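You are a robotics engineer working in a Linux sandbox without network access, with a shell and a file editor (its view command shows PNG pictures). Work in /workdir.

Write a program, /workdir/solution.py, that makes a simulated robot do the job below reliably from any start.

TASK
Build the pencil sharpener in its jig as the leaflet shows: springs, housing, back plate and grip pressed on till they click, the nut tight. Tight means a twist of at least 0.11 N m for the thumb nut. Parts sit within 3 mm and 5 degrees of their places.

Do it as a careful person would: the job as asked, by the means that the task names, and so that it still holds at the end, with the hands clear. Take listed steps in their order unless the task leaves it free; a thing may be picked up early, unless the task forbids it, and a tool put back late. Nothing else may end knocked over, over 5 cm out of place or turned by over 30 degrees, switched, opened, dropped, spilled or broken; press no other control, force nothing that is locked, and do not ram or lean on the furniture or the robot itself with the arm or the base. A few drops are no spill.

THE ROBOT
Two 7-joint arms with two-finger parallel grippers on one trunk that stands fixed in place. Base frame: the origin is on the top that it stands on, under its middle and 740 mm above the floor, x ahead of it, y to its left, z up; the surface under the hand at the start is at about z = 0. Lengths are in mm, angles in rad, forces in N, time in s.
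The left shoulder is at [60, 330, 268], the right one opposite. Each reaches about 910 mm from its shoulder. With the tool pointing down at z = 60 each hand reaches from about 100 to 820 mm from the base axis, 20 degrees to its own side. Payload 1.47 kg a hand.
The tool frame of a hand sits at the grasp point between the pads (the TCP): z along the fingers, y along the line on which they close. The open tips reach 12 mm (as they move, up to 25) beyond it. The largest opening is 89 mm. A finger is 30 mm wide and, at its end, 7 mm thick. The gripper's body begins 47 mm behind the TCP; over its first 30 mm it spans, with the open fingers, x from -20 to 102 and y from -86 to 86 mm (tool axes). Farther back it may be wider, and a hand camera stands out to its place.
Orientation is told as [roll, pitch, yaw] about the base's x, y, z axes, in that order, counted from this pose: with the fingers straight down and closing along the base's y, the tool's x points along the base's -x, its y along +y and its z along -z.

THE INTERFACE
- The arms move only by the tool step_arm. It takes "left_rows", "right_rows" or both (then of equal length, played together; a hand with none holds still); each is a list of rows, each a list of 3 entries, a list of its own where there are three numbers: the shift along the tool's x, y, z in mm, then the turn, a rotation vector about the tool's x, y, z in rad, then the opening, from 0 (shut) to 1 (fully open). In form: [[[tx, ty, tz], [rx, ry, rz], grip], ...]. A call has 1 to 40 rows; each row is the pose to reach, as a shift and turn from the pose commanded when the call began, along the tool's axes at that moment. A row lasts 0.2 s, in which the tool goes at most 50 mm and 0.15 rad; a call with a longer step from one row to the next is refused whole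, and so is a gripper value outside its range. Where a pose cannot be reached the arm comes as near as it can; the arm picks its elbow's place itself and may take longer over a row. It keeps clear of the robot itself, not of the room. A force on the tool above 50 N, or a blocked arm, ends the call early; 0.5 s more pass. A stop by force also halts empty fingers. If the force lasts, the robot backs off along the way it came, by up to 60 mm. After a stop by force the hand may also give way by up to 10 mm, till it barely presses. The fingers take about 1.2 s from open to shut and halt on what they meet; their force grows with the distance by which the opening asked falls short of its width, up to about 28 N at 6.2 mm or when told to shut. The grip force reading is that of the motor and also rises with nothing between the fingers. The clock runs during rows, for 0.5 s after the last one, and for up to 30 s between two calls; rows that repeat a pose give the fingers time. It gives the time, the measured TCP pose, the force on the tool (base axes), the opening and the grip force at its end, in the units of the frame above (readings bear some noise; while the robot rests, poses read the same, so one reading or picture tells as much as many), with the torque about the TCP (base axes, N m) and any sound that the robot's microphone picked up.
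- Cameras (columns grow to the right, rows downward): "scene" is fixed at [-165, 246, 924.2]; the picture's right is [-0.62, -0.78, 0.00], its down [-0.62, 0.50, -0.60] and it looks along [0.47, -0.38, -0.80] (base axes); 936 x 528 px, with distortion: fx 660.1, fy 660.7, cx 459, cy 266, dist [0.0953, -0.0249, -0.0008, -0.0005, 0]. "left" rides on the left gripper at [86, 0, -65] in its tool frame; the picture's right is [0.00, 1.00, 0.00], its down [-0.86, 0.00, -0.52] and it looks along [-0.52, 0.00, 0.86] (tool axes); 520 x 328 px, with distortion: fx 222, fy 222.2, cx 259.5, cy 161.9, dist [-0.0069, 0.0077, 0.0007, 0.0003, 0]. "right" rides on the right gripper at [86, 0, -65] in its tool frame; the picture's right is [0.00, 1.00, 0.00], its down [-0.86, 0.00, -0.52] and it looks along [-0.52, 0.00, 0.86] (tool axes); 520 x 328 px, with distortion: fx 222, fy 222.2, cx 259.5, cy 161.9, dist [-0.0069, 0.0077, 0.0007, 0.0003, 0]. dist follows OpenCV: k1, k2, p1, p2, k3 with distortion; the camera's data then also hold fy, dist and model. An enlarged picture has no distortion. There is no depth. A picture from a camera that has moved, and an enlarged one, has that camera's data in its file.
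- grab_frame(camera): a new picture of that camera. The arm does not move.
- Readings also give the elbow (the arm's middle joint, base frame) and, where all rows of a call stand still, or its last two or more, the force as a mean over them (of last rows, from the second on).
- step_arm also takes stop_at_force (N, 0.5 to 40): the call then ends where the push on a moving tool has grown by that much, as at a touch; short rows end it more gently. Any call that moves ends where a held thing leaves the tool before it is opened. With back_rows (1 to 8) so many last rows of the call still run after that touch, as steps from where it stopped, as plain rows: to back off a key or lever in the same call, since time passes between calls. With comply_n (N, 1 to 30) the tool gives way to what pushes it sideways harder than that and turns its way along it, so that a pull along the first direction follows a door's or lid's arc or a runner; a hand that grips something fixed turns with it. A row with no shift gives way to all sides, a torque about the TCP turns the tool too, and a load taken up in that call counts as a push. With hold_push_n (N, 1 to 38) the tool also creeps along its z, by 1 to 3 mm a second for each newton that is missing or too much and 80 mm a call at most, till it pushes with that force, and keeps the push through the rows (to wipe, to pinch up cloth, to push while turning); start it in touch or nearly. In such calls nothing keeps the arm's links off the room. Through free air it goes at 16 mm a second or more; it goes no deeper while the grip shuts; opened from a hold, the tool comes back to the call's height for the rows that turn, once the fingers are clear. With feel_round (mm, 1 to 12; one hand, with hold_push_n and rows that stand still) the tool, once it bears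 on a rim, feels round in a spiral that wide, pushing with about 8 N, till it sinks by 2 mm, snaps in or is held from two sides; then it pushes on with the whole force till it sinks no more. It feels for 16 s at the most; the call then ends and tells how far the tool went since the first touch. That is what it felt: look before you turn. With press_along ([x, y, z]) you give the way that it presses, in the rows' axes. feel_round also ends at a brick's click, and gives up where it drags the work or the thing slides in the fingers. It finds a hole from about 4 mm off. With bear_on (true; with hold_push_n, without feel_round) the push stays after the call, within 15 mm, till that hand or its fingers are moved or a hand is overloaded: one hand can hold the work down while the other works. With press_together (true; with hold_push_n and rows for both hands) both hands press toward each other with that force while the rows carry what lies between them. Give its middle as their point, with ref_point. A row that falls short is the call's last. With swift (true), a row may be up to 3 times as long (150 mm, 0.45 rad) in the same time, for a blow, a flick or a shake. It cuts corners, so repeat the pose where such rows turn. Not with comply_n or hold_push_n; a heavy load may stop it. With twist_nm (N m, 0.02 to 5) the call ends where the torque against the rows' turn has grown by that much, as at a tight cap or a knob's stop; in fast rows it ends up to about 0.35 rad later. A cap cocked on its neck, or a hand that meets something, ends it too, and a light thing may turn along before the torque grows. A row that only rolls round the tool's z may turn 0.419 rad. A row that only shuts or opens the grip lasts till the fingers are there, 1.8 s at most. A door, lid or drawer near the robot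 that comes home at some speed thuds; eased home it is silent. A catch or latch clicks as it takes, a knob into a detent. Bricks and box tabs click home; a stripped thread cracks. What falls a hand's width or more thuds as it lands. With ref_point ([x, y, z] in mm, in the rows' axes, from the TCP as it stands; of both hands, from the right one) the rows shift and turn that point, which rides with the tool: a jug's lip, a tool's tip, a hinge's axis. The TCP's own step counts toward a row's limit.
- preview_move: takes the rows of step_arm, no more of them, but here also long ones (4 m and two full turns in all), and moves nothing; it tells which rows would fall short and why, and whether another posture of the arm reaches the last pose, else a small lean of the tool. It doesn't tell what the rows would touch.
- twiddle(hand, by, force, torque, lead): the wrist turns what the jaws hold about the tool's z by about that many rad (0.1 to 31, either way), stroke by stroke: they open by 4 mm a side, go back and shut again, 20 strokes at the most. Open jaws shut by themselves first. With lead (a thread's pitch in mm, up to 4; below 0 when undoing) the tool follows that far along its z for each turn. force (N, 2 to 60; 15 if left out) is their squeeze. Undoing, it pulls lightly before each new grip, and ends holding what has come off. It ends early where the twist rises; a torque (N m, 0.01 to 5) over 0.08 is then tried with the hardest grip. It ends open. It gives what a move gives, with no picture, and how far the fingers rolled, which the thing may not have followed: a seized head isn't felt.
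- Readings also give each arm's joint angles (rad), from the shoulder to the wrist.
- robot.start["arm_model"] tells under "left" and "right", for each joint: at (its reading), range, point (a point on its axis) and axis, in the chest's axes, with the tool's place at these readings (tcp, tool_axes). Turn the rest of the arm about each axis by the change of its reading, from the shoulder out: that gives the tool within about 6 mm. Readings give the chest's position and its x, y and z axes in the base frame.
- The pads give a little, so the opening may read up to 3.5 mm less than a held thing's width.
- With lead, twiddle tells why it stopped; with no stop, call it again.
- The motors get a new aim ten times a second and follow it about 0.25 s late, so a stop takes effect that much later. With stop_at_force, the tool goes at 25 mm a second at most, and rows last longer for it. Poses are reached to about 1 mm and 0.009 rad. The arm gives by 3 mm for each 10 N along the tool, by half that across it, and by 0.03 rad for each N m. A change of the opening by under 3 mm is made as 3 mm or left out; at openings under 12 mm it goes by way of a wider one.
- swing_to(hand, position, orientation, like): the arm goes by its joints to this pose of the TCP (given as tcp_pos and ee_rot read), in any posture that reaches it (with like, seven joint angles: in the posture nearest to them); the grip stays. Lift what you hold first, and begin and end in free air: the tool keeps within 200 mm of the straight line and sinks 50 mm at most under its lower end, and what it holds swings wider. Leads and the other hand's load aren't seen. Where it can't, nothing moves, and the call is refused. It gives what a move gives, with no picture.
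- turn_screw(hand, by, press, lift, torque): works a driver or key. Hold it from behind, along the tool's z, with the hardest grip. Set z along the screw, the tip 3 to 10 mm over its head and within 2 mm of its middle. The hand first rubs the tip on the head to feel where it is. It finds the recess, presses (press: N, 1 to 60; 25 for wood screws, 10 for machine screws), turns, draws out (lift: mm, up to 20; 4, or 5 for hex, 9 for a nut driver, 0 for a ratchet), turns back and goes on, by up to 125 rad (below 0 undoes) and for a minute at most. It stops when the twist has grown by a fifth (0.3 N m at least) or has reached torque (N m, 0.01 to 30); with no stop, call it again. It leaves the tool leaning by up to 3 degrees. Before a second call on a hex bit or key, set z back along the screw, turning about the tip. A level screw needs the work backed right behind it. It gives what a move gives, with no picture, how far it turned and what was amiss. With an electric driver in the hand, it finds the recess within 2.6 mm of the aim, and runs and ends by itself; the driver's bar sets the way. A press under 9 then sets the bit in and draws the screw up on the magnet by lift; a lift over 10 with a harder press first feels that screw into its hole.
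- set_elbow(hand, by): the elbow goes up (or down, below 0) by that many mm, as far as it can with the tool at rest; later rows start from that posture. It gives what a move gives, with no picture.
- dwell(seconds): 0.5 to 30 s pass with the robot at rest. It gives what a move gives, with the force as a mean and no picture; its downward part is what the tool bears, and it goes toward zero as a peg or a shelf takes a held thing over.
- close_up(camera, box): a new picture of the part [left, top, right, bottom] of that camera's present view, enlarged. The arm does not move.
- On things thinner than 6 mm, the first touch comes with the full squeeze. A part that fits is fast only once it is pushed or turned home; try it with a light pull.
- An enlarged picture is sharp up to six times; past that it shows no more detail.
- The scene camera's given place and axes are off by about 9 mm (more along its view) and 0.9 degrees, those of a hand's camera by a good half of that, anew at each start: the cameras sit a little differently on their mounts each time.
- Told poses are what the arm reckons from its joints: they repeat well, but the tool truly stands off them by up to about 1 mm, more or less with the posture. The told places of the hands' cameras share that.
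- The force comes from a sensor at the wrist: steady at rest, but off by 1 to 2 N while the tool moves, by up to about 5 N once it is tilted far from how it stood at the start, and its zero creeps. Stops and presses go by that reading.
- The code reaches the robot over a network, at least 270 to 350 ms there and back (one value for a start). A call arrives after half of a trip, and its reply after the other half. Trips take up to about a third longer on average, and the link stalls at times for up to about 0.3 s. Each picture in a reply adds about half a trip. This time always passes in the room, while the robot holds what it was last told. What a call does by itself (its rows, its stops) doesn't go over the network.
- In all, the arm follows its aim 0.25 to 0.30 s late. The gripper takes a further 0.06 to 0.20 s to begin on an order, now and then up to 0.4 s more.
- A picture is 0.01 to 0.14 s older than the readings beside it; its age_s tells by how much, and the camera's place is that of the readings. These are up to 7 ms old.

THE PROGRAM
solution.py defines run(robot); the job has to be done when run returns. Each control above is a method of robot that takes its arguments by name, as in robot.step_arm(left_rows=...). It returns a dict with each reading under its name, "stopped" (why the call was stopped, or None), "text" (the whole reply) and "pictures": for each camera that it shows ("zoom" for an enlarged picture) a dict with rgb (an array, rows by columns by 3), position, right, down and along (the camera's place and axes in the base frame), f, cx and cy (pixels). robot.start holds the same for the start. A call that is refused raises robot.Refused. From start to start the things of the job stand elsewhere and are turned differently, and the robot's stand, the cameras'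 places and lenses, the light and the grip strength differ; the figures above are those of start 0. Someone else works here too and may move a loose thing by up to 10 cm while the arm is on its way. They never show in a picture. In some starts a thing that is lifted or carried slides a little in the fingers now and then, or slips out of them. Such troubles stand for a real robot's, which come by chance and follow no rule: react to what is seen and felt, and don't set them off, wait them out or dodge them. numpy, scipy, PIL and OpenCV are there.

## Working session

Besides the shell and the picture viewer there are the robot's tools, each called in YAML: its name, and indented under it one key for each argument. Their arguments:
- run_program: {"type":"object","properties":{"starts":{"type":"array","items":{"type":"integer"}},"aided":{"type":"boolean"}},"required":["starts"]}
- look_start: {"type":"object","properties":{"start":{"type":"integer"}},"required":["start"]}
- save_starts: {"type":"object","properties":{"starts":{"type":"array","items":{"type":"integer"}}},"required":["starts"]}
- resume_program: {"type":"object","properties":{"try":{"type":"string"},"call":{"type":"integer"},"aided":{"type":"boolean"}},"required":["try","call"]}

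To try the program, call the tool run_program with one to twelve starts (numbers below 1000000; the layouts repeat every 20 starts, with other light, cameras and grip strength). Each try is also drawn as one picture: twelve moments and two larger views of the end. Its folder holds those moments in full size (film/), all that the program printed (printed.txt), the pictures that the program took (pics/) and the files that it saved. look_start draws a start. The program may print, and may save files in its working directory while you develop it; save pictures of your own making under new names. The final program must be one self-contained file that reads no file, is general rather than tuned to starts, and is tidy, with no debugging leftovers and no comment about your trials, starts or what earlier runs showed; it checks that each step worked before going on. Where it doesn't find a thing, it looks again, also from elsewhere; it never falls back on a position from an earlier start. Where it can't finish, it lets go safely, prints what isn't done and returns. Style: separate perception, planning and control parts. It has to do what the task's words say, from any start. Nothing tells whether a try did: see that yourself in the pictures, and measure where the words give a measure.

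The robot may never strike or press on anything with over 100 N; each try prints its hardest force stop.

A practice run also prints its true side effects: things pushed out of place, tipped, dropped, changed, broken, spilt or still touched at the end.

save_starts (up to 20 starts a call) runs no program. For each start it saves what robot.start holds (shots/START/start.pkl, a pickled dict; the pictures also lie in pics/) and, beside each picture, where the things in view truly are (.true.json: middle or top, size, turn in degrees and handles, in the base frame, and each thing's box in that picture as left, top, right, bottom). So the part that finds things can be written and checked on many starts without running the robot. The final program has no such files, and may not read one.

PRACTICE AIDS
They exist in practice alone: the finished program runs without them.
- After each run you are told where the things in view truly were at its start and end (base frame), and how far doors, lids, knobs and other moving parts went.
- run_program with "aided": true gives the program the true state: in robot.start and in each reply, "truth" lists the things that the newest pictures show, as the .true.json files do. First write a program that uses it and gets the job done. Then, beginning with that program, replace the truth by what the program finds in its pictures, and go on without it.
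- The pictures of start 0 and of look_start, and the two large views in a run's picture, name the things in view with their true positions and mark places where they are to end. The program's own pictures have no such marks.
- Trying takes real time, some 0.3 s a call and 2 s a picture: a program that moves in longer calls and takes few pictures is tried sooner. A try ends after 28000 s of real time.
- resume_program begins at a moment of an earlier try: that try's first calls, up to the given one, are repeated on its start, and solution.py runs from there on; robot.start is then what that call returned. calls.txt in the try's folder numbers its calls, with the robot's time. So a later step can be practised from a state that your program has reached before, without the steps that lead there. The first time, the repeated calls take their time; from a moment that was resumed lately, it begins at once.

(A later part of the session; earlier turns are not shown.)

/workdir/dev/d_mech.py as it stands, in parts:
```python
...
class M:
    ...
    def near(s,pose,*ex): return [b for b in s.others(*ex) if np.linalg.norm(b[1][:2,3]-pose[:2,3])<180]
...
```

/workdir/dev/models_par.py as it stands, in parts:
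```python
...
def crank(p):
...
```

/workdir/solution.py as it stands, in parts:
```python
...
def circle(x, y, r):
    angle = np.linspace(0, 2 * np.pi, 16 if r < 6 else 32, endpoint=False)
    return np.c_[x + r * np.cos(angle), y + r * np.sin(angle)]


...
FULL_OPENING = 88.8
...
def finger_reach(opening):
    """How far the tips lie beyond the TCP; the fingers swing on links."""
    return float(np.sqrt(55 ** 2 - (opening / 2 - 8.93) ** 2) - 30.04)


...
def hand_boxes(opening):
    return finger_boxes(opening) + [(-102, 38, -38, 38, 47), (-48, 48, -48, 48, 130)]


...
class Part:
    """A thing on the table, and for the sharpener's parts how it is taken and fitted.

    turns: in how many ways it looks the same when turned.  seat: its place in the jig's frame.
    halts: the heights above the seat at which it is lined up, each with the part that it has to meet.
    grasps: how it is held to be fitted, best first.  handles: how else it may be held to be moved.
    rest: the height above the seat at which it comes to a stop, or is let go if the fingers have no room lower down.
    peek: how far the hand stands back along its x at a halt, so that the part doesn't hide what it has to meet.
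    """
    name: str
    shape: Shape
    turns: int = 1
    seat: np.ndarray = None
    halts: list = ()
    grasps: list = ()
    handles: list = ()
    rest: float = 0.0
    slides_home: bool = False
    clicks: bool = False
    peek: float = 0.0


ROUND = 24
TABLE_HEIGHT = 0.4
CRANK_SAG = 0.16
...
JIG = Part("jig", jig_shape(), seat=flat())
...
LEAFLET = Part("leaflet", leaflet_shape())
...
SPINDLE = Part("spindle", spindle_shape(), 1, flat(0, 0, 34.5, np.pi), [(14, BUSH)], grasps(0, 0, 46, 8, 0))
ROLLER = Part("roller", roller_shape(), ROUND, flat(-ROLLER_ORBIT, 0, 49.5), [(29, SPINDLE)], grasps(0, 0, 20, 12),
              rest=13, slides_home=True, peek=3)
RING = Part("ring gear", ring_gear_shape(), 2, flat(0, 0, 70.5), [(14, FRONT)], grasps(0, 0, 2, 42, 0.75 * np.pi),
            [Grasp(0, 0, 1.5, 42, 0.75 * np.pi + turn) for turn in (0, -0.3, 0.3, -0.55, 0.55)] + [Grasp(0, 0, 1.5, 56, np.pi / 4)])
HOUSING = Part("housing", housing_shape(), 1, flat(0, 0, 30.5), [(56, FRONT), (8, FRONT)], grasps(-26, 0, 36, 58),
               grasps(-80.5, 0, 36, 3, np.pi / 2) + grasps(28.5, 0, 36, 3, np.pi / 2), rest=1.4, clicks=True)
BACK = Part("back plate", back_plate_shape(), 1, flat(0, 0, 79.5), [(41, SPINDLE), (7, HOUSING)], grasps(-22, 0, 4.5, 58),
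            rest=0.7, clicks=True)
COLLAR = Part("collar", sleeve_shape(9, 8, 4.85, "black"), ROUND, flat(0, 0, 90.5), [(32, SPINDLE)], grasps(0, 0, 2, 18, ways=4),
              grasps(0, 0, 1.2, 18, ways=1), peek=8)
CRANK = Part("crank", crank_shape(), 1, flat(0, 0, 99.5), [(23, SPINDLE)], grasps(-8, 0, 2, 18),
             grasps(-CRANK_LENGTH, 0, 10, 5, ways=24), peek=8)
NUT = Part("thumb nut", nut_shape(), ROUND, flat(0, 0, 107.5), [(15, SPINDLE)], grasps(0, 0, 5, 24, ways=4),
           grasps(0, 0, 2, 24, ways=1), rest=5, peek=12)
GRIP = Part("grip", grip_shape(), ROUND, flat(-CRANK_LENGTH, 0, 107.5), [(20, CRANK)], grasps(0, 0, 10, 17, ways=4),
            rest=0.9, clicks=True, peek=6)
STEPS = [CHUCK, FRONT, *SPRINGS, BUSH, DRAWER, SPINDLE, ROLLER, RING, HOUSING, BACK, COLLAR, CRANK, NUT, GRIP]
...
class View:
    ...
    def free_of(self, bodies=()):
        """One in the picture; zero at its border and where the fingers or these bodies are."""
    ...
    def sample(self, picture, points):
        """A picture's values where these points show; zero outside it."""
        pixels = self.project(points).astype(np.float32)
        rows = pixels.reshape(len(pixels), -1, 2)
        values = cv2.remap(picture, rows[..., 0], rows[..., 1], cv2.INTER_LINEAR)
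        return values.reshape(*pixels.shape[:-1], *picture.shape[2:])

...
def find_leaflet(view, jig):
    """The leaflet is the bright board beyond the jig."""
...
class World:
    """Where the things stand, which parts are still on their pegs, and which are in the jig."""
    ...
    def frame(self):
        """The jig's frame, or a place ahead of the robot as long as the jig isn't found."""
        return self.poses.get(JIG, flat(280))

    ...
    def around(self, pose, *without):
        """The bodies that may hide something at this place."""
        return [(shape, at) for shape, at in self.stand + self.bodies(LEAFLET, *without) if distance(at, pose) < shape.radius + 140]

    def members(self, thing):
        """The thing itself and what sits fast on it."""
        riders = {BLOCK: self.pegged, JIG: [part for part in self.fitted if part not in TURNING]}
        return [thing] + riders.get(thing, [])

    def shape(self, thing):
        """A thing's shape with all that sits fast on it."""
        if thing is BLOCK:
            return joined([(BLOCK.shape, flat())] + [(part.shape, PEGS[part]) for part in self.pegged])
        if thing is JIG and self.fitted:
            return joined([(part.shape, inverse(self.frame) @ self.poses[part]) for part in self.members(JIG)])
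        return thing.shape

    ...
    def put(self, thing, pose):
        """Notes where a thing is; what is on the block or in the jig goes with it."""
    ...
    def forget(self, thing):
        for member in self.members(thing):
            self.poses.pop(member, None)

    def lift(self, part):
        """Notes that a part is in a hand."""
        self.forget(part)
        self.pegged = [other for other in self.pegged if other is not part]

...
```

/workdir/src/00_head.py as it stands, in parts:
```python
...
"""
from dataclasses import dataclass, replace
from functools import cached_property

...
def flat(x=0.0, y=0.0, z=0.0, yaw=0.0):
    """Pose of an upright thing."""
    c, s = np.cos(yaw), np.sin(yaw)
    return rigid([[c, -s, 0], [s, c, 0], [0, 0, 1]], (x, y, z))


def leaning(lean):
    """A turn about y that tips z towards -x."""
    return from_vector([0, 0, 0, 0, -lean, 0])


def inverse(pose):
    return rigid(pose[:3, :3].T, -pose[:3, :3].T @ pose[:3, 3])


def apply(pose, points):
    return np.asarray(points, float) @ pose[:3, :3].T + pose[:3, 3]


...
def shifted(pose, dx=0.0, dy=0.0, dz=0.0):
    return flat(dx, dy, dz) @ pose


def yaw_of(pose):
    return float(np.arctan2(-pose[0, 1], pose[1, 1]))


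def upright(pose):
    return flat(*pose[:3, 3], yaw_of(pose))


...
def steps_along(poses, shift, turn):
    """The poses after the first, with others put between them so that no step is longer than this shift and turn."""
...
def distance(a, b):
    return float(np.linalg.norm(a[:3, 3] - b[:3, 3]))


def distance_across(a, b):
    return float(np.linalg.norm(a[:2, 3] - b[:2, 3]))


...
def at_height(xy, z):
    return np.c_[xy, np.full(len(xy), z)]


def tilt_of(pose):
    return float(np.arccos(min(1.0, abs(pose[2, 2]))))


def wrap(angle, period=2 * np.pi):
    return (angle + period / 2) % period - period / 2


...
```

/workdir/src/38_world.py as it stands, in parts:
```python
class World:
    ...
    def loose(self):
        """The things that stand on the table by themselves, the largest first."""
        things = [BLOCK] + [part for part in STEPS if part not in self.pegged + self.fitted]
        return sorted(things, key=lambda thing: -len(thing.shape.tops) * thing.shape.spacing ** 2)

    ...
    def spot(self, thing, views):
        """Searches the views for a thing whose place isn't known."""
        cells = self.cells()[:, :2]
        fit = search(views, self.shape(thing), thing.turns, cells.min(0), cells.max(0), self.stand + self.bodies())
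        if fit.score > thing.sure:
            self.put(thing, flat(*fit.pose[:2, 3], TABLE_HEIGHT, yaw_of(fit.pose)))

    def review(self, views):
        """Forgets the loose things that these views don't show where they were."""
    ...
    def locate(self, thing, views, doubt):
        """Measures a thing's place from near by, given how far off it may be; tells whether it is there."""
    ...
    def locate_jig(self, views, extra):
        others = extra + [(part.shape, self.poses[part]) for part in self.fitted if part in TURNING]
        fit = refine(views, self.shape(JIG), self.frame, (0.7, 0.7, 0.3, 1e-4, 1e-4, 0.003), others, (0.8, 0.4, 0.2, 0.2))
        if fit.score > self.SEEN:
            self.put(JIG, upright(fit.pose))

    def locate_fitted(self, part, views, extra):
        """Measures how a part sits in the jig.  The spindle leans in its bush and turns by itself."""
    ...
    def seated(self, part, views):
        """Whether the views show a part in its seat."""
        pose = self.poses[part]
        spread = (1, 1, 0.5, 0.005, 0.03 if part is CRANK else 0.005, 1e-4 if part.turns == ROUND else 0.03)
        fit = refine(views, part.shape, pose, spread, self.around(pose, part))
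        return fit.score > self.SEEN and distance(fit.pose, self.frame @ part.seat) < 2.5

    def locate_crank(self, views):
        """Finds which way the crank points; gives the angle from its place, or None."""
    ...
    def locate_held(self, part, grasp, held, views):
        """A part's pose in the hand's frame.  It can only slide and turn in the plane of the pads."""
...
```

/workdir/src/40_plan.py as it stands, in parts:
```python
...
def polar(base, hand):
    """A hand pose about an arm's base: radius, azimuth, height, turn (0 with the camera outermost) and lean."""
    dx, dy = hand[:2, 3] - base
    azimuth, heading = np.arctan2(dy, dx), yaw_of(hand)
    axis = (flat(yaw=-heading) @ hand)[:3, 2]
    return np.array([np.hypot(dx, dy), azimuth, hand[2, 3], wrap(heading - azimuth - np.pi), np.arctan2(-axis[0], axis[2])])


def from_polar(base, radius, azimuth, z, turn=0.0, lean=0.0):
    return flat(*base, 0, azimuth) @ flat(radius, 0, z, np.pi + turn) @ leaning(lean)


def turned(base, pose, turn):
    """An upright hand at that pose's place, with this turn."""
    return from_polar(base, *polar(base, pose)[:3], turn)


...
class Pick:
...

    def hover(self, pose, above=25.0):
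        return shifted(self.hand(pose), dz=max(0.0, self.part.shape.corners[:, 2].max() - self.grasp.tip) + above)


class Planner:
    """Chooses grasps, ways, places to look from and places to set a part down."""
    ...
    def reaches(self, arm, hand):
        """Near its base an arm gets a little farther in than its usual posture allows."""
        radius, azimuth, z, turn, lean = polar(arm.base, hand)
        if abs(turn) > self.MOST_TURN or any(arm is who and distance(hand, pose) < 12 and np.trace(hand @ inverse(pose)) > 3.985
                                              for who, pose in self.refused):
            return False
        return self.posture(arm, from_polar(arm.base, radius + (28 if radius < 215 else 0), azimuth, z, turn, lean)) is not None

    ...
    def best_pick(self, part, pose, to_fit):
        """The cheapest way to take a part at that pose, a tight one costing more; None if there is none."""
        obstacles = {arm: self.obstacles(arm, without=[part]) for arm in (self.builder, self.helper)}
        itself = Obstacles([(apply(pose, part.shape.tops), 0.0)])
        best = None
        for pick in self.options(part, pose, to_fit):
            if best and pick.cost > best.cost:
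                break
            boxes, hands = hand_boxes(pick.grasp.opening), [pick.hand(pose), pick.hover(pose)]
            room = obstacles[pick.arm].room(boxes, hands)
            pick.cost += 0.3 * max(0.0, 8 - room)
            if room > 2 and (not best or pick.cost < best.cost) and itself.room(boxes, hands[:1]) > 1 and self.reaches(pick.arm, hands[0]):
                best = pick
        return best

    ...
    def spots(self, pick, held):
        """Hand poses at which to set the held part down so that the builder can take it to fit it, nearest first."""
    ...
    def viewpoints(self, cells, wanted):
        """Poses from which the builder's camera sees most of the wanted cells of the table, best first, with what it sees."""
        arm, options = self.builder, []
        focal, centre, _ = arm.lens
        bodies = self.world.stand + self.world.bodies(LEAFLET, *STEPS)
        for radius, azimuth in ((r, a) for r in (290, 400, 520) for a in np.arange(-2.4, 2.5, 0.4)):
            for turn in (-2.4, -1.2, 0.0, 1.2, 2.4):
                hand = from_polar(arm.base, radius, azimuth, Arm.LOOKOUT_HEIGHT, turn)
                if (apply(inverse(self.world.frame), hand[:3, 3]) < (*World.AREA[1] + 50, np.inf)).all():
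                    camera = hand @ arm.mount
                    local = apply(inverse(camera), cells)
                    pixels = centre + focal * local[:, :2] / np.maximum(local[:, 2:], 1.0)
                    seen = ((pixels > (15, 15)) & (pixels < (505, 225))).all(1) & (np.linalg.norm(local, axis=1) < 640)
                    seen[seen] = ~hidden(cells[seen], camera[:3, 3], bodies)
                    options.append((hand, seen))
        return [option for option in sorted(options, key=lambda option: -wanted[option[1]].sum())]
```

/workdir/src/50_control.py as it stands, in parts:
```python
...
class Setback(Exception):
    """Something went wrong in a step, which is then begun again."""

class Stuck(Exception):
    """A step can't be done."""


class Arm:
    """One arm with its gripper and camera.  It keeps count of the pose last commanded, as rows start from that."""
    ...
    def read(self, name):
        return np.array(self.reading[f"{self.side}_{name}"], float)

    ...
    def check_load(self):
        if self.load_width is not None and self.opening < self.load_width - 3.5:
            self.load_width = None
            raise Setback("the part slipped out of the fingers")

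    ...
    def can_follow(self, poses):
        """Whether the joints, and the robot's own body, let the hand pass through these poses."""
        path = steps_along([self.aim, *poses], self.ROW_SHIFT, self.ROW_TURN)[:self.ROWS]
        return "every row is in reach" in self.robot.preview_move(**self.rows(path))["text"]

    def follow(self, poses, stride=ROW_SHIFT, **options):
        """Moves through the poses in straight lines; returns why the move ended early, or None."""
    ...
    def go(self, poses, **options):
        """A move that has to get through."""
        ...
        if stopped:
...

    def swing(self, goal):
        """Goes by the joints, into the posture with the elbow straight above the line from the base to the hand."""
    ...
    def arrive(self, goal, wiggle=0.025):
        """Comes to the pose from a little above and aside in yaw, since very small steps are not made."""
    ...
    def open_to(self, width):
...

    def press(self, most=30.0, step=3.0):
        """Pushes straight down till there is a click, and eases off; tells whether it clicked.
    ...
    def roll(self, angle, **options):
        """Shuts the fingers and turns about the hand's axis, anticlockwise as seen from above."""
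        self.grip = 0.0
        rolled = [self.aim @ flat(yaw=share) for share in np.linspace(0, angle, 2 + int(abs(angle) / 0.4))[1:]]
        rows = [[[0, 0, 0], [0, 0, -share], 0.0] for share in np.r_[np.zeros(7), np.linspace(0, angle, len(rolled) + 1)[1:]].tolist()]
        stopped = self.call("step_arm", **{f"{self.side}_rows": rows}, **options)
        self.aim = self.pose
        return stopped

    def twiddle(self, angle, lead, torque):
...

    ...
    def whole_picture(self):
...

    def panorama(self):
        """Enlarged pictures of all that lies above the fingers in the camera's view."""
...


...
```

```bash
cd /workdir && python - <<'E'
p='src/50_control.py'; s=open(p).read()
s=s.replace('''class Stuck(Exception):''','''class Unreachable(Setback):
    """The arm can't get to a pose."""


class Stuck(Exception):''')
s=s.replace('''        rolled = [self.aim @ flat(yaw=share) for share in np.linspace(0, angle, 2 + int(abs(angle) / 0.4))[1:]]
        rows = [[[0, 0, 0], [0, 0, -share], 0.0] for share in np.r_[np.zeros(7), np.linspace(0, angle, len(rolled) + 1)[1:]].tolist()]
''','''        turns = np.r_[np.zeros(7), np.linspace(0, angle, 2 + int(abs(angle) / 0.405))[1:]]
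        rows = [[[0, 0, 0], [0, 0, -turn], self.grip] for turn in turns.tolist()]
''')
s=s.replace("self.opening < self.load_width - 3.5:","self.opening < self.load_width - min(3.5, self.load_width / 2):")
open(p,'w').write(s)

p='src/40_plan.py'; s=open(p).read()
s=s.replace('''    def hover(self, pose, above=25.0):
        return shifted(self.hand(pose), dz=max(0.0, self.part.shape.corners[:, 2].max() - self.grasp.tip) + above)
''','''    def hover(self, pose, top):
        """The hand above its grasp, with the tips well over that height."""
        return shifted(self.hand(pose), dz=top + 25 - pose[2, 3] - self.grasp.tip)


@dataclass
class Load:
    """A part in a hand: how it was taken, and its pose in the hand's frame."""
    pick: Pick
    held: np.ndarray

    @property
    def pose(self):
        return self.pick.arm.pose @ self.held

    @property
    def box(self):
        corners = apply(self.held, self.pick.part.shape.corners)
        (x0, y0, z0), (x1, y1, _) = corners.min(0), corners.max(0)
        return x0, x1, y0, y1, z0

    def hand_for(self, pose):
        """The hand's pose that brings the part there; the hand stays upright unless the part has tipped in it."""
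        return pose @ inverse(self.held if tilt_of(self.held) > 0.03 else upright(self.held))
''')
s=s.replace("[pick.hand(pose), pick.hover(pose)]","[pick.hand(pose), pick.hover(pose, pose[2, 3] + part.shape.height)]")
s=s.replace('''        return [option for option in sorted(options, key=lambda option: -wanted[option[1]].sum())]
''','''        return [hand for hand, seen in sorted(options, key=lambda option: -wanted[option[1]].sum())]

    def calibration_views(self, arm):
        """Poses round the jig that show it from all sides."""
        above = self.world.frame @ flat(-21, 0, max(160, self.world.top + 50), np.pi)
        return [above @ flat(0, side) for side in (-130, 130)] + [turned(arm.base, above, turn) for turn in (-2.3, -0.75, 0.8, 2.35)]

    def over_nut(self, turn):
        """The builder's pose with the fingers beside the thumb nut, clear of the crank."""
        return turned(self.builder.base, self.world.frame @ flat(z=NUT.seat[2, 3] + 5.5 + finger_reach(24)), turn)

    def crank_stops(self):
        """Poses in which the helper's shut fingers lie level in the crank's way, each with a stroke (turn, angle) for the builder."""
        for azimuth in (1.48, 1.1, 1.85, 0.7):
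            stop = self.world.frame @ flat(yaw=azimuth) @ flat(39, 0, 100) @ leaning(-1.2) @ flat(z=finger_reach(0), yaw=-np.pi / 2)
            towards = wrap(yaw_of(self.world.frame) + azimuth - polar(self.builder.base, self.world.frame)[1])
            first, last = max((towards - 1.1, -2.8), (2.8, towards + 1.1), key=lambda span: span[0] - span[1])
            yield stop, (first, min(2.2, first - last))
''').replace(", best first, with what it sees.",", best first.")
open(p,'w').write(s)
E
cat > src/60_job.py <<'E'
# =============================================================================
# The job
# =============================================================================

class Job:
    """The right arm builds.  The left one fetches what the right can't take, and stops the crank while the nut is tightened."""

    TRIES = 7
    CLEAR_HEIGHT = 95.0
    THREAD_PITCH, NUT_TORQUE = 0.8, 0.16
    PROBES = [(0, 0)] + [(r * np.cos(a), r * np.sin(a)) for r in (0.8, 1.5) for a in r + np.array([0, 2, 1, 3]) * np.pi / 2]

    def __init__(self, robot):
        self.builder, self.helper = Arm(robot, "right"), Arm(robot, "left")
        self.world = World([self.builder.base, self.helper.base])
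        self.planner = Planner(self.world, self.builder, self.helper)
        self.arm, self.load = self.helper, None
        self.todo = [("find the jig", self.find_jig), ("find the parts", self.find_parts)]
        for part in STEPS:
            self.todo.append((f"fit the {part.name}", partial(self.add, part)))
            if part is NUT:
                self.todo += [("run the nut down", self.run_nut_down), ("tighten the nut", self.tighten_nut)]
            if part in (NUT, GRIP):
                self.todo.append(("turn the crank to its place", self.set_crank))
        self.todo.append(("take the hands away", self.withdraw))

    def run(self):
        while self.todo:
            self.persist(*self.todo[0])
            self.todo.pop(0)

    def persist(self, name, step):
        for attempt in range(self.TRIES):
            try:
                if attempt:
                    self.back_off()
                return step()
            except Setback as setback:
                print(f"Setback in '{name}': {setback}.")
        raise Stuck(f"can't {name}")

    # ----- Getting about -----

    def use(self, arm):
        """Hands the work area over to an arm."""
        if arm is not self.arm:
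            self.park(self.arm)
            self.arm = arm

    def park(self, arm):
        self.travel(arm, from_polar(arm.base, 260, 0, 600), 0)

    def travel(self, arm, goal, opening=None, beyond=()):
        """Takes a hand to a pose, feeling its way wherever it is low; it has to be able to go on to the poses beyond."""
        boxes = hand_boxes(arm.opening) + ([] if opening is None else hand_boxes(opening)) + ([self.load.box] if self.load else [])
        route = self.planner.route(arm, goal, boxes)
        if route is None:
            raise Unreachable(f"the {arm.side} arm has no clear way")
        rise, swings, descent = route
        arm.go(rise)
        for stop in swings:
            arm.swing(stop)
        if opening is not None and abs(opening - arm.opening) > 2:
            arm.open_to(opening)
        if distance(arm.aim, goal) > 1 or beyond:
            if not arm.can_follow([*descent, *beyond]):
                raise Unreachable(f"the {arm.side} arm can't reach the place")
            path = steps_along(descent, 20, 0.1)
            free = [pose for pose in path if pose[2, 3] + min(box[4] for box in boxes) > self.CLEAR_HEIGHT]
            if free:
                arm.go(free[1::2] + free[-1:])
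            if len(free) < len(path):
                arm.go(path[len(free):], stop_at_force=7)

    def travel_to_any(self, arm, goals, opening=None):
        """Goes to the first of these poses that the arm can get to, and returns it."""
        for goal in islice((goal for goal in goals if self.planner.reaches(arm, goal)), 25):
            with suppress(Unreachable):
                self.travel(arm, goal, opening)
                return goal
        raise Unreachable(f"the {arm.side} arm can't get to any of the places")

    def back_off(self):
        """After a setback, lifts the hand clear of the work and notes whether it has lost its part."""
        arm, load = self.arm, self.load
        if load and arm.load_width is None:
            self.world.last_seen[load.pick.part], self.load = load.pose, None
        if JIG in self.world.poses and distance_across(arm.aim, self.world.frame) < 110:
            lowest = self.load.box[4] if self.load else -finger_reach(arm.opening)
            arm.go([shifted(arm.aim, dz=max(0.0, self.world.top + 15 - arm.aim[2, 3] - lowest))], stop_at_force=12)

    def withdraw(self):
        self.travel(self.arm, turned(self.arm.base, self.world.frame @ flat(z=Arm.LOOKOUT_HEIGHT), 0))

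    # ----- Finding things -----

    def survey(self, things, near, stations=9):
        """Looks over the table, first near a place, till the things are found; returns those that aren't."""
        world, cells, views = self.world, self.world.cells(), []
        wanted = np.exp(-np.linalg.norm(cells[:, :2] - near[:2, 3], axis=1) / (400 if len(things) > 1 else 90))
        self.use(self.builder)
        for _ in range(stations):
            self.travel_to_any(self.builder, self.planner.viewpoints(cells, wanted), 0)
            fresh = self.builder.panorama()
            views += fresh
            world.review(fresh)
            for thing in world.loose() if JIG in world.poses else [JIG]:
                if thing not in world.poses:
                    world.spot(thing, views[-18:])
            if all(thing in world.poses for thing in things):
                break
            for view in fresh:
                wanted[view.sample(view.free_of(world.stand), cells) > 0.5] *= 0.05
        return [thing for thing in things if thing not in world.poses]

    def find_jig(self):
        world, arm = self.world, self.builder
        if self.survey([JIG], world.frame):
            raise Stuck("the jig is nowhere to be seen")
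        self.travel(arm, world.frame @ flat(-20, 0, Arm.LOOKOUT_HEIGHT), 0)
        view = arm.whole_picture()
        leaflet = find_leaflet(view, world.frame)
        if leaflet.score > LEAFLET.sure:
            world.put(LEAFLET, leaflet.pose)
        self.calibrate(arm)
        if LEAFLET in world.poses:
            view.pose = view.hand @ arm.mount
            world.put(LEAFLET, find_leaflet(view, world.frame).pose)

    def calibrate(self, arm):
        """Measures how an arm's camera sits, from pictures of the jig."""
        world, views = self.world, []
        for goal in self.planner.calibration_views(arm):
            with suppress(Unreachable):
                self.travel_to_any(arm, [goal], FULL_OPENING)
                views.append(arm.picture_of(apply(world.frame, world.shape(JIG).corners)))
        if len(views) < 3:
            raise Setback("the jig can't be seen from enough sides")
        fit, mount = calibrate(views, world.shape(JIG), world.frame, world.around(world.frame, *world.members(JIG)), arm.mount)
        if fit.score < World.SEEN:
            raise Setback("the pictures of the jig don't agree")
        arm.mount, arm.calibrated = mount, True
        if arm is self.builder:
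            world.put(JIG, upright(fit.pose))

    def find_parts(self):
        self.survey(self.world.loose(), self.world.frame, 6)

    def picture_of(self, thing, margin=4.0):
        return self.arm.picture_of(apply(self.world.poses[thing], thing.shape.corners), margin)

    # ----- Taking and setting down -----

    def add(self, part):
        """Brings a part into its seat.  One that can't be taken as it has to be held is first moved to a better place."""
        for _ in range(6):
            if not self.load:
                self.take(part)
            elif self.load.pick.to_fit:
                return self.fit()
            else:
                self.set_down()
        raise Setback(f"the {part.name} can't be brought to hand")

    def take(self, part):
        world, holder = self.world, self.world.holder(part)
        if holder not in world.poses and self.survey([holder], world.last_seen.get(holder, world.frame)):
            raise Stuck(f"the {part.name} is nowhere to be seen")
        pick = self.approach(part)
        views = [self.picture_of(holder, 12)]
        if holder is not part and world.locate(holder, views, 3):
            views.append(self.picture_of(part, 12))
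        elif holder is not part:
            views = []
        if not (views and world.locate(part, views, 3 if holder is part else 1)):
            world.forget(holder)
            raise Setback(f"the {part.name} isn't where it was")
        try:
            self.grasp(pick)
        except Setback:
            if not self.load:
                world.forget(holder)
            raise

    def approach(self, part):
        """Brings a hand above a part, ready to take it; returns how."""
        world = self.world
        for _ in range(12):
            pick, pose = self.planner.pick(part), world.poses[part]
            if pick is None:
                break
            self.use(pick.arm)
            if not pick.arm.calibrated:
                self.calibrate(pick.arm)
            top = max(world.poses[thing][2, 3] + thing.shape.height for thing in world.members(world.holder(part)))
            try:
                self.travel(pick.arm, pick.hover(pose, top), pick.grasp.opening, [pick.hand(pose)])
                return pick
            except Unreachable:
                self.planner.refused.append((pick.arm, pick.hand(pose)))
        world.forget(world.holder(part))
        raise Setback(f"there is no way to take the {part.name}")

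    def grasp(self, pick):
        """From above a part: goes down round it, makes sure that it is still there, shuts the fingers and lifts it."""
        world, arm, part = self.world, pick.arm, pick.part
        hand = pick.hand(world.poses[part])
        arm.go([shifted(hand, dz=arm.aim[2, 3] - hand[2, 3]), hand], stop_at_force=6)
        if not world.locate(part, [self.picture_of(part)], 1) or distance(pick.hand(world.poses[part]), hand) > 3.5:
            raise Setback(f"the {part.name} isn't between the fingers")
        arm.open_to(0)
        views = [self.picture_of(part)]
        held = inverse(views[0].hand) @ world.poses[part] @ flat(yaw=pick.turn)
        fit = world.locate_held(part, pick.grasp, held, views)
        if fit.score < World.SEEN or not -4.5 < arm.opening - pick.grasp.width < 2.5:
            arm.open_to(pick.grasp.opening)
            raise Setback(f"the fingers didn't get hold of the {part.name}")
        world.lift(part)
        self.load, arm.load_width = Load(pick, fit.pose), arm.opening
        arm.go([shifted(arm.aim, dz=35)], stride=12)

    def measure_load(self, views=None):
        load, part = self.load, self.load.pick.part
        views = views or [self.arm.picture_of(apply(load.pose, part.shape.corners), 15)]
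        fit = self.world.locate_held(part, load.pick.grasp, load.held, views)
        if fit.score < World.SEEN:
            raise Setback(f"the {part.name} isn't seen in the fingers")
        load.held = fit.pose

    def release(self, pose, gap, rise):
        """Lets the part go where it stands, and draws the fingers up."""
        pick, self.load = self.load.pick, None
        self.world.put(pick.part, pose)
        pick.arm.open_to(pick.grasp.width + gap)
        pick.arm.go([shifted(pick.arm.aim, dz=rise)], stride=15)

    def set_down(self):
        arm, load = self.arm, self.load
        self.measure_load()
        self.travel_to_any(arm, (shifted(hand, dz=20) for hand in self.planner.spots(load.pick, load.held)))
        arm.follow([shifted(arm.aim, dz=-23)], stop_at_force=4)
        if apply(load.pose, load.pick.part.shape.corners)[:, 2].min() > (9 if load.pick.part is NUT else 5):
            raise Setback(f"something is in the way of the {load.pick.part.name}")
        self.release(flat(*load.pose[:2, 3], TABLE_HEIGHT, yaw_of(load.pose)), 10, 35)

    # ----- Fitting -----

    def fit(self):
        world, arm, load = self.world, self.builder, self.load
        part = load.pick.part
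        height, base = part.halts[0]
        above = max(height + 10, world.top + 18 - part.seat[2, 3])
        self.travel(arm, load.hand_for(shifted(world.target(part, base, height), dz=above)))
        self.measure_load()
        for height, base in part.halts:
            target = self.line_up(height, base)
        self.insert(target)
        if part.clicks and not arm.press():
            raise Setback(f"the {part.name} didn't click")
        rest = flat(z=part.rest) if part is NUT else leaning(CRANK_SAG * (part is CRANK))
        world.fitted.append(part)
        self.release(flat(*load.pose[:2, 3], target[2, 3], yaw_of(load.pose)) @ rest, 5, 45)
        self.inspect(load.pick)

    def line_up(self, height, base):
        """Halts the part above its seat, measures it and what it has to meet, and brings the two in line; returns the seat."""
        world, arm, load = self.world, self.builder, self.load
        part = load.pick.part
        halt = load.hand_for(shifted(world.target(part, base, height), dz=height)) @ flat(part.peek)
        if height == part.halts[0][0]:
            arm.go([shifted(halt, dz=arm.aim[2, 3] - halt[2, 3]), halt], stop_at_force=5)
        else:
            self.feel_down(load.hand_for(self.world.target(part, part.halts[0][1], part.halts[0][0])), height, height + 1.5)
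            arm.follow([halt], stop_at_force=5)
        both = np.r_[apply(load.pose, part.shape.corners), apply(world.frame @ part.seat, part.shape.corners)]
        views = [self.picture_of(JIG), arm.picture_of(both, 2)]
        self.measure_load(views)
        extra = [(part.shape, views[0].hand @ load.held)]
        world.locate_jig(views, extra)
        if base is not JIG:
            world.locate_fitted(base, views, extra)
        target = world.target(part, base, height)
        arm.arrive(load.hand_for(shifted(target, dz=height)), 0.025 if height > 20 or part.turns == ROUND else 0.0)
        return target

    def insert(self, target):
        part = self.load.pick.part
        self.feel_down(self.load.hand_for(target), part.rest if part.slides_home else part.rest - 2.5, part.rest + 1.4)

    def feel_down(self, hand, goal, enough):
        """Lowers the part to a height above the hand's last pose, trying a little to the sides where it catches too early."""
        arm, part = self.builder, self.load.pick.part
        probes = [shifted(hand, dx, dy) for dx, dy in self.PROBES]
        if part is CRANK:
            probes[1:1] = [hand @ self.load.held @ flat(yaw=turn) @ inverse(self.load.held) for turn in (0.14, -0.14)]
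        for number, probe in enumerate(probes):
            if number:
                arm.go([shifted(arm.aim, dz=2.5)])
                arm.arrive(shifted(probe, dz=arm.pose[2, 3] - hand[2, 3]), 0.0)
            arm.follow([shifted(probe, dz=goal)], stop_at_force=3 if part is NUT else 5)
            if arm.pose[2, 3] - hand[2, 3] < enough:
                return
        raise Setback(f"the {part.name} catches on something")

    def inspect(self, pick):
        """Looks whether a part that was let go sits in its seat; if it doesn't, it is taken again."""
        world, arm, part = self.world, self.builder, pick.part
        above = arm.aim
        for turn in (None, -1.2, 1.2):
            if turn is not None:
                self.travel(arm, turned(arm.base, flat(*above[:2, 3], world.top + 45), turn))
            views = [self.picture_of(part)]
            if world.seated(part, views):
                break
        else:
            world.fitted.remove(part)
            world.forget(part)
            raise Setback(f"the {part.name} isn't in its seat")
        if part not in (CRANK, NUT, GRIP):
            world.locate_fitted(part, views, [])
        if SPINDLE in world.fitted and part in (ROLLER, RING, HOUSING, BACK, COLLAR):
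            world.locate_fitted(SPINDLE, views + [arm.picture_of(apply(world.poses[SPINDLE], [(0, 0, 50), (0, 0, 84)]), 12)], [])

    # ----- The nut and the crank -----

    def hand_over_nut(self, turn):
        """Brings the builder's open fingers beside the nut."""
        arm, goal = self.builder, self.planner.over_nut(turn)
        if distance(arm.aim, goal) > 8:
            self.travel(arm, shifted(goal, dz=40), 34)
            arm.go([goal], stop_at_force=6)
        else:
            arm.open_to(34)
            arm.swing(goal)

    def crank_angle(self):
        """How far the crank stands from its place, as seen from beside the nut."""
        for turn in (2.6, 0.8, -1.2):
            self.hand_over_nut(turn)
            view = self.builder.picture_of(apply(self.world.frame @ CRANK.seat, at_height(circle(0, 0, 55), 12)))
            angle = self.world.locate_crank([view])
            if angle is not None:
                return angle
        raise Setback("the crank isn't seen")

    def run_nut_down(self):
        """Turns the nut till the crank turns with it.  The hand bears down meanwhile, which brakes the spindle."""
        self.use(self.builder)
        for stroke in range(16):
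            before, sweep = self.crank_angle(), 5.2
            if stroke > 5 and 1.5 < before % (2 * np.pi) < sweep:
                sweep = before % (2 * np.pi)
            stopped = self.builder.roll(-sweep, hold_push_n=6, twist_nm=0.06)
            if stroke > 5 and (stopped or abs(wrap(before - sweep - self.crank_angle())) < 0.4):
                return
        raise Setback("the nut doesn't come down on the crank")

    def set_crank(self, tolerance=0.02):
        """Turns the crank to its place by the nut."""
        self.use(self.builder)
        for _ in range(5):
            angle = self.crank_angle()
            if abs(angle) < tolerance:
                return
            if angle < 0:
                self.hand_over_nut(max(-2.6, 2.6 + angle))
            self.builder.roll(-angle)
        raise Setback("the crank doesn't stay in its place")

    def tighten_nut(self):
        builder, helper = self.builder, self.helper
        self.set_crank(0.5)
        for stop, (turn, angle) in self.planner.crank_stops():
            self.hand_over_nut(turn)
            with suppress(Unreachable):
                self.place_stop(stop)
                break
        else:
            raise Stuck("the crank can't be stopped")
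        try:
            for _ in range(12):
                self.hand_over_nut(turn)
                if "torque asked for" in (builder.twiddle(angle, self.THREAD_PITCH, self.NUT_TORQUE) or ""):
                    return
            raise Setback("the nut doesn't get tight")
        finally:
            self.remove_stop(stop)

    def place_stop(self, stop):
        helper, ready = self.helper, stop @ flat(z=90)
        if not self.planner.can_swing(helper, shifted(ready, dz=120)):
            raise Unreachable("the left arm can't get to the crank")
        helper.swing(shifted(ready, dz=120))
        if not helper.can_follow([ready, stop]):
            raise Unreachable("the left arm can't get to the crank")
        helper.go([ready, stop @ flat(z=30)])
        helper.go([stop], stop_at_force=6)

    def remove_stop(self, stop):
        helper = self.helper
        helper.go([stop @ flat(z=90), shifted(stop @ flat(z=90), dz=120)], stride=20)
        helper.swing(from_polar(helper.base, 260, 0, 600))

    # ----- Giving up -----

    def let_go(self):
        """Sets down what is held, and takes the hand away."""
        for step in (self.back_off, self.set_down if self.load else None, self.withdraw):
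            with suppress(Setback):
                if step:
                    step()


def run(robot):
    job = Job(robot)
    try:
        job.run()
        print("The sharpener is built.")
    except Stuck as reason:
        job.let_go()
        print(f"Stopped: {reason}. Not done: {'; '.join(name for name, _ in job.todo)}.")
E
sed -i 's/^from dataclasses import dataclass, replace$/from contextlib import suppress\nfrom dataclasses import dataclass, replace/; s/^from functools import cached_property$/from functools import cached_property, partial\nfrom itertools import islice/' src/00_head.py
grep -n "G=\|swing\|twiddle" runs/024_start0/solution.py | tail -14 | cut -c1-260; grep -n -A12 "left" runs/024_start0/printed.txt | head -40 | cut -c1-200
```

```text
1014:            if k=='twiddle' and not rep.get('stopped'): ex={}
1041:        L.swing(from_polar(L.base,220,-.3,620)); R.swing(flat(300,-60,330,np.pi))
1044:            p=polar(R.base,J@flat(-21,side,150)); R.swing(from_polar(R.base,*p[:3],turn)); print(R.read('joint angles'),pv(inverse(R.aim)@R.pose))
1059:        R.swing(shifted(G,dz=max(0,z-G[2,3])))
1101:        G=hand(shifted(target(),dz=h))
1112:        s.T=target(); G=hand(shifted(s.T,dz=h))
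1113:        n=s.r.n; R.arrive(G,wiggle=.025 if h>20 or rnd else 0); print('   arrive',s.r.n-n,pv(inverse(G)@R.pose)); s.G=shifted(G,dz=-h)
1178:    R.open_to(34); R.swing(H(-.3)); print(state(R),pv(inverse(R.aim)@R.pose))
1179:    G=J@flat(yaw=np.radians(85))@flat(39,0,100)@leaning(-1.2)@flat(z=24.2,yaw=-np.pi/2)
1180:    L.reading=R.reading; L.open_to(0); L.swing(shifted(G@flat(z=90),dz=120)); print(L.reading['stopped'],L.read('joint angles'),L.can_follow([G@flat(z=60),G]))
1185:        R.reading=L.reading=m.r.twiddle(hand='right',by=2.2,lead=.8,torque=.16); R.aim=R.pose; R.grip=R.opening/88.8; rep=R.reading
1189:        R.swing(H(-.3))
1191:    lp(); m.save('twiddled')
1192:    R.follow([shifted(R.aim,dz=50)]); L.follow([G@flat(z=60),shifted(G@flat(z=90),dz=120)]); L.swing(from_polar(L.base,220,-.3,620)); m.done.append(NUT); P[NUT]=J@NUT.seat
18:left_tcp_pos: [270.0, 265.1, 619.8]
19:left_ee_rot: [0.003, 0.0, 2.838]
20:left_ft_force: [0.9, 0.4, 0.3]
21:left_ft_torque: [-0.08, 0.14, -0.01]
22:left_grip_width: 88.8
23:left_gripper_force: 0.1
24-lef
25-z 30.50 F [-0.6  0.5 -0.1] w 22.8
26-   # 378 step_arm stopped in row 1 (right hand): touch's line, as far along as the tool got {}
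27-thumb nut look [0.56 0.17 -0.11 | 0.000 -0.000 -0.000] 0.78 [('[0.45 0.12 -0.24 | -0.000 -0.000 1.833]', 0.88), ('[4.40 3.84 -0.09 | 0.000 0.000 1.833]', 0.28)]
28- at grasp [0.31 -0.46 -0.36 | 0.002 -0.002 0.002] z 29.80 F [-0.7  0.8  0.1] w 39.6
29- shut z 29.70 F [-0.6  0.7  0.4] w 22.4 in hand [-0.65 0.06 0.42 | -0.003 0.002 -0.001] 0.78
30- lifted z 60.60 F [-0.7  0.3  0.3] w 22.4
31- halt 15 held change [-0.01 -0.12 -0.19 | 0.001 -0.011 0.000] 0.77 212
32-   jig [-0.20 0.12 -0.35 | 0.000 0.000 -0.002] 0.51 2300
33-   base spindle [0.41 -0.46 0.02 | 0.001 -0.017 -0.300] 0.33 66 top [0.783 0.332]
34-   arrive 1 [0.06 -0.09 -0.18 | 0.002 -0.000 -0.002]
35-   # 399 step_arm stopped in row 1 (right hand): touch's line, as far along as the tool got {}
--
75:== saved left away call 462 t 884.1
```

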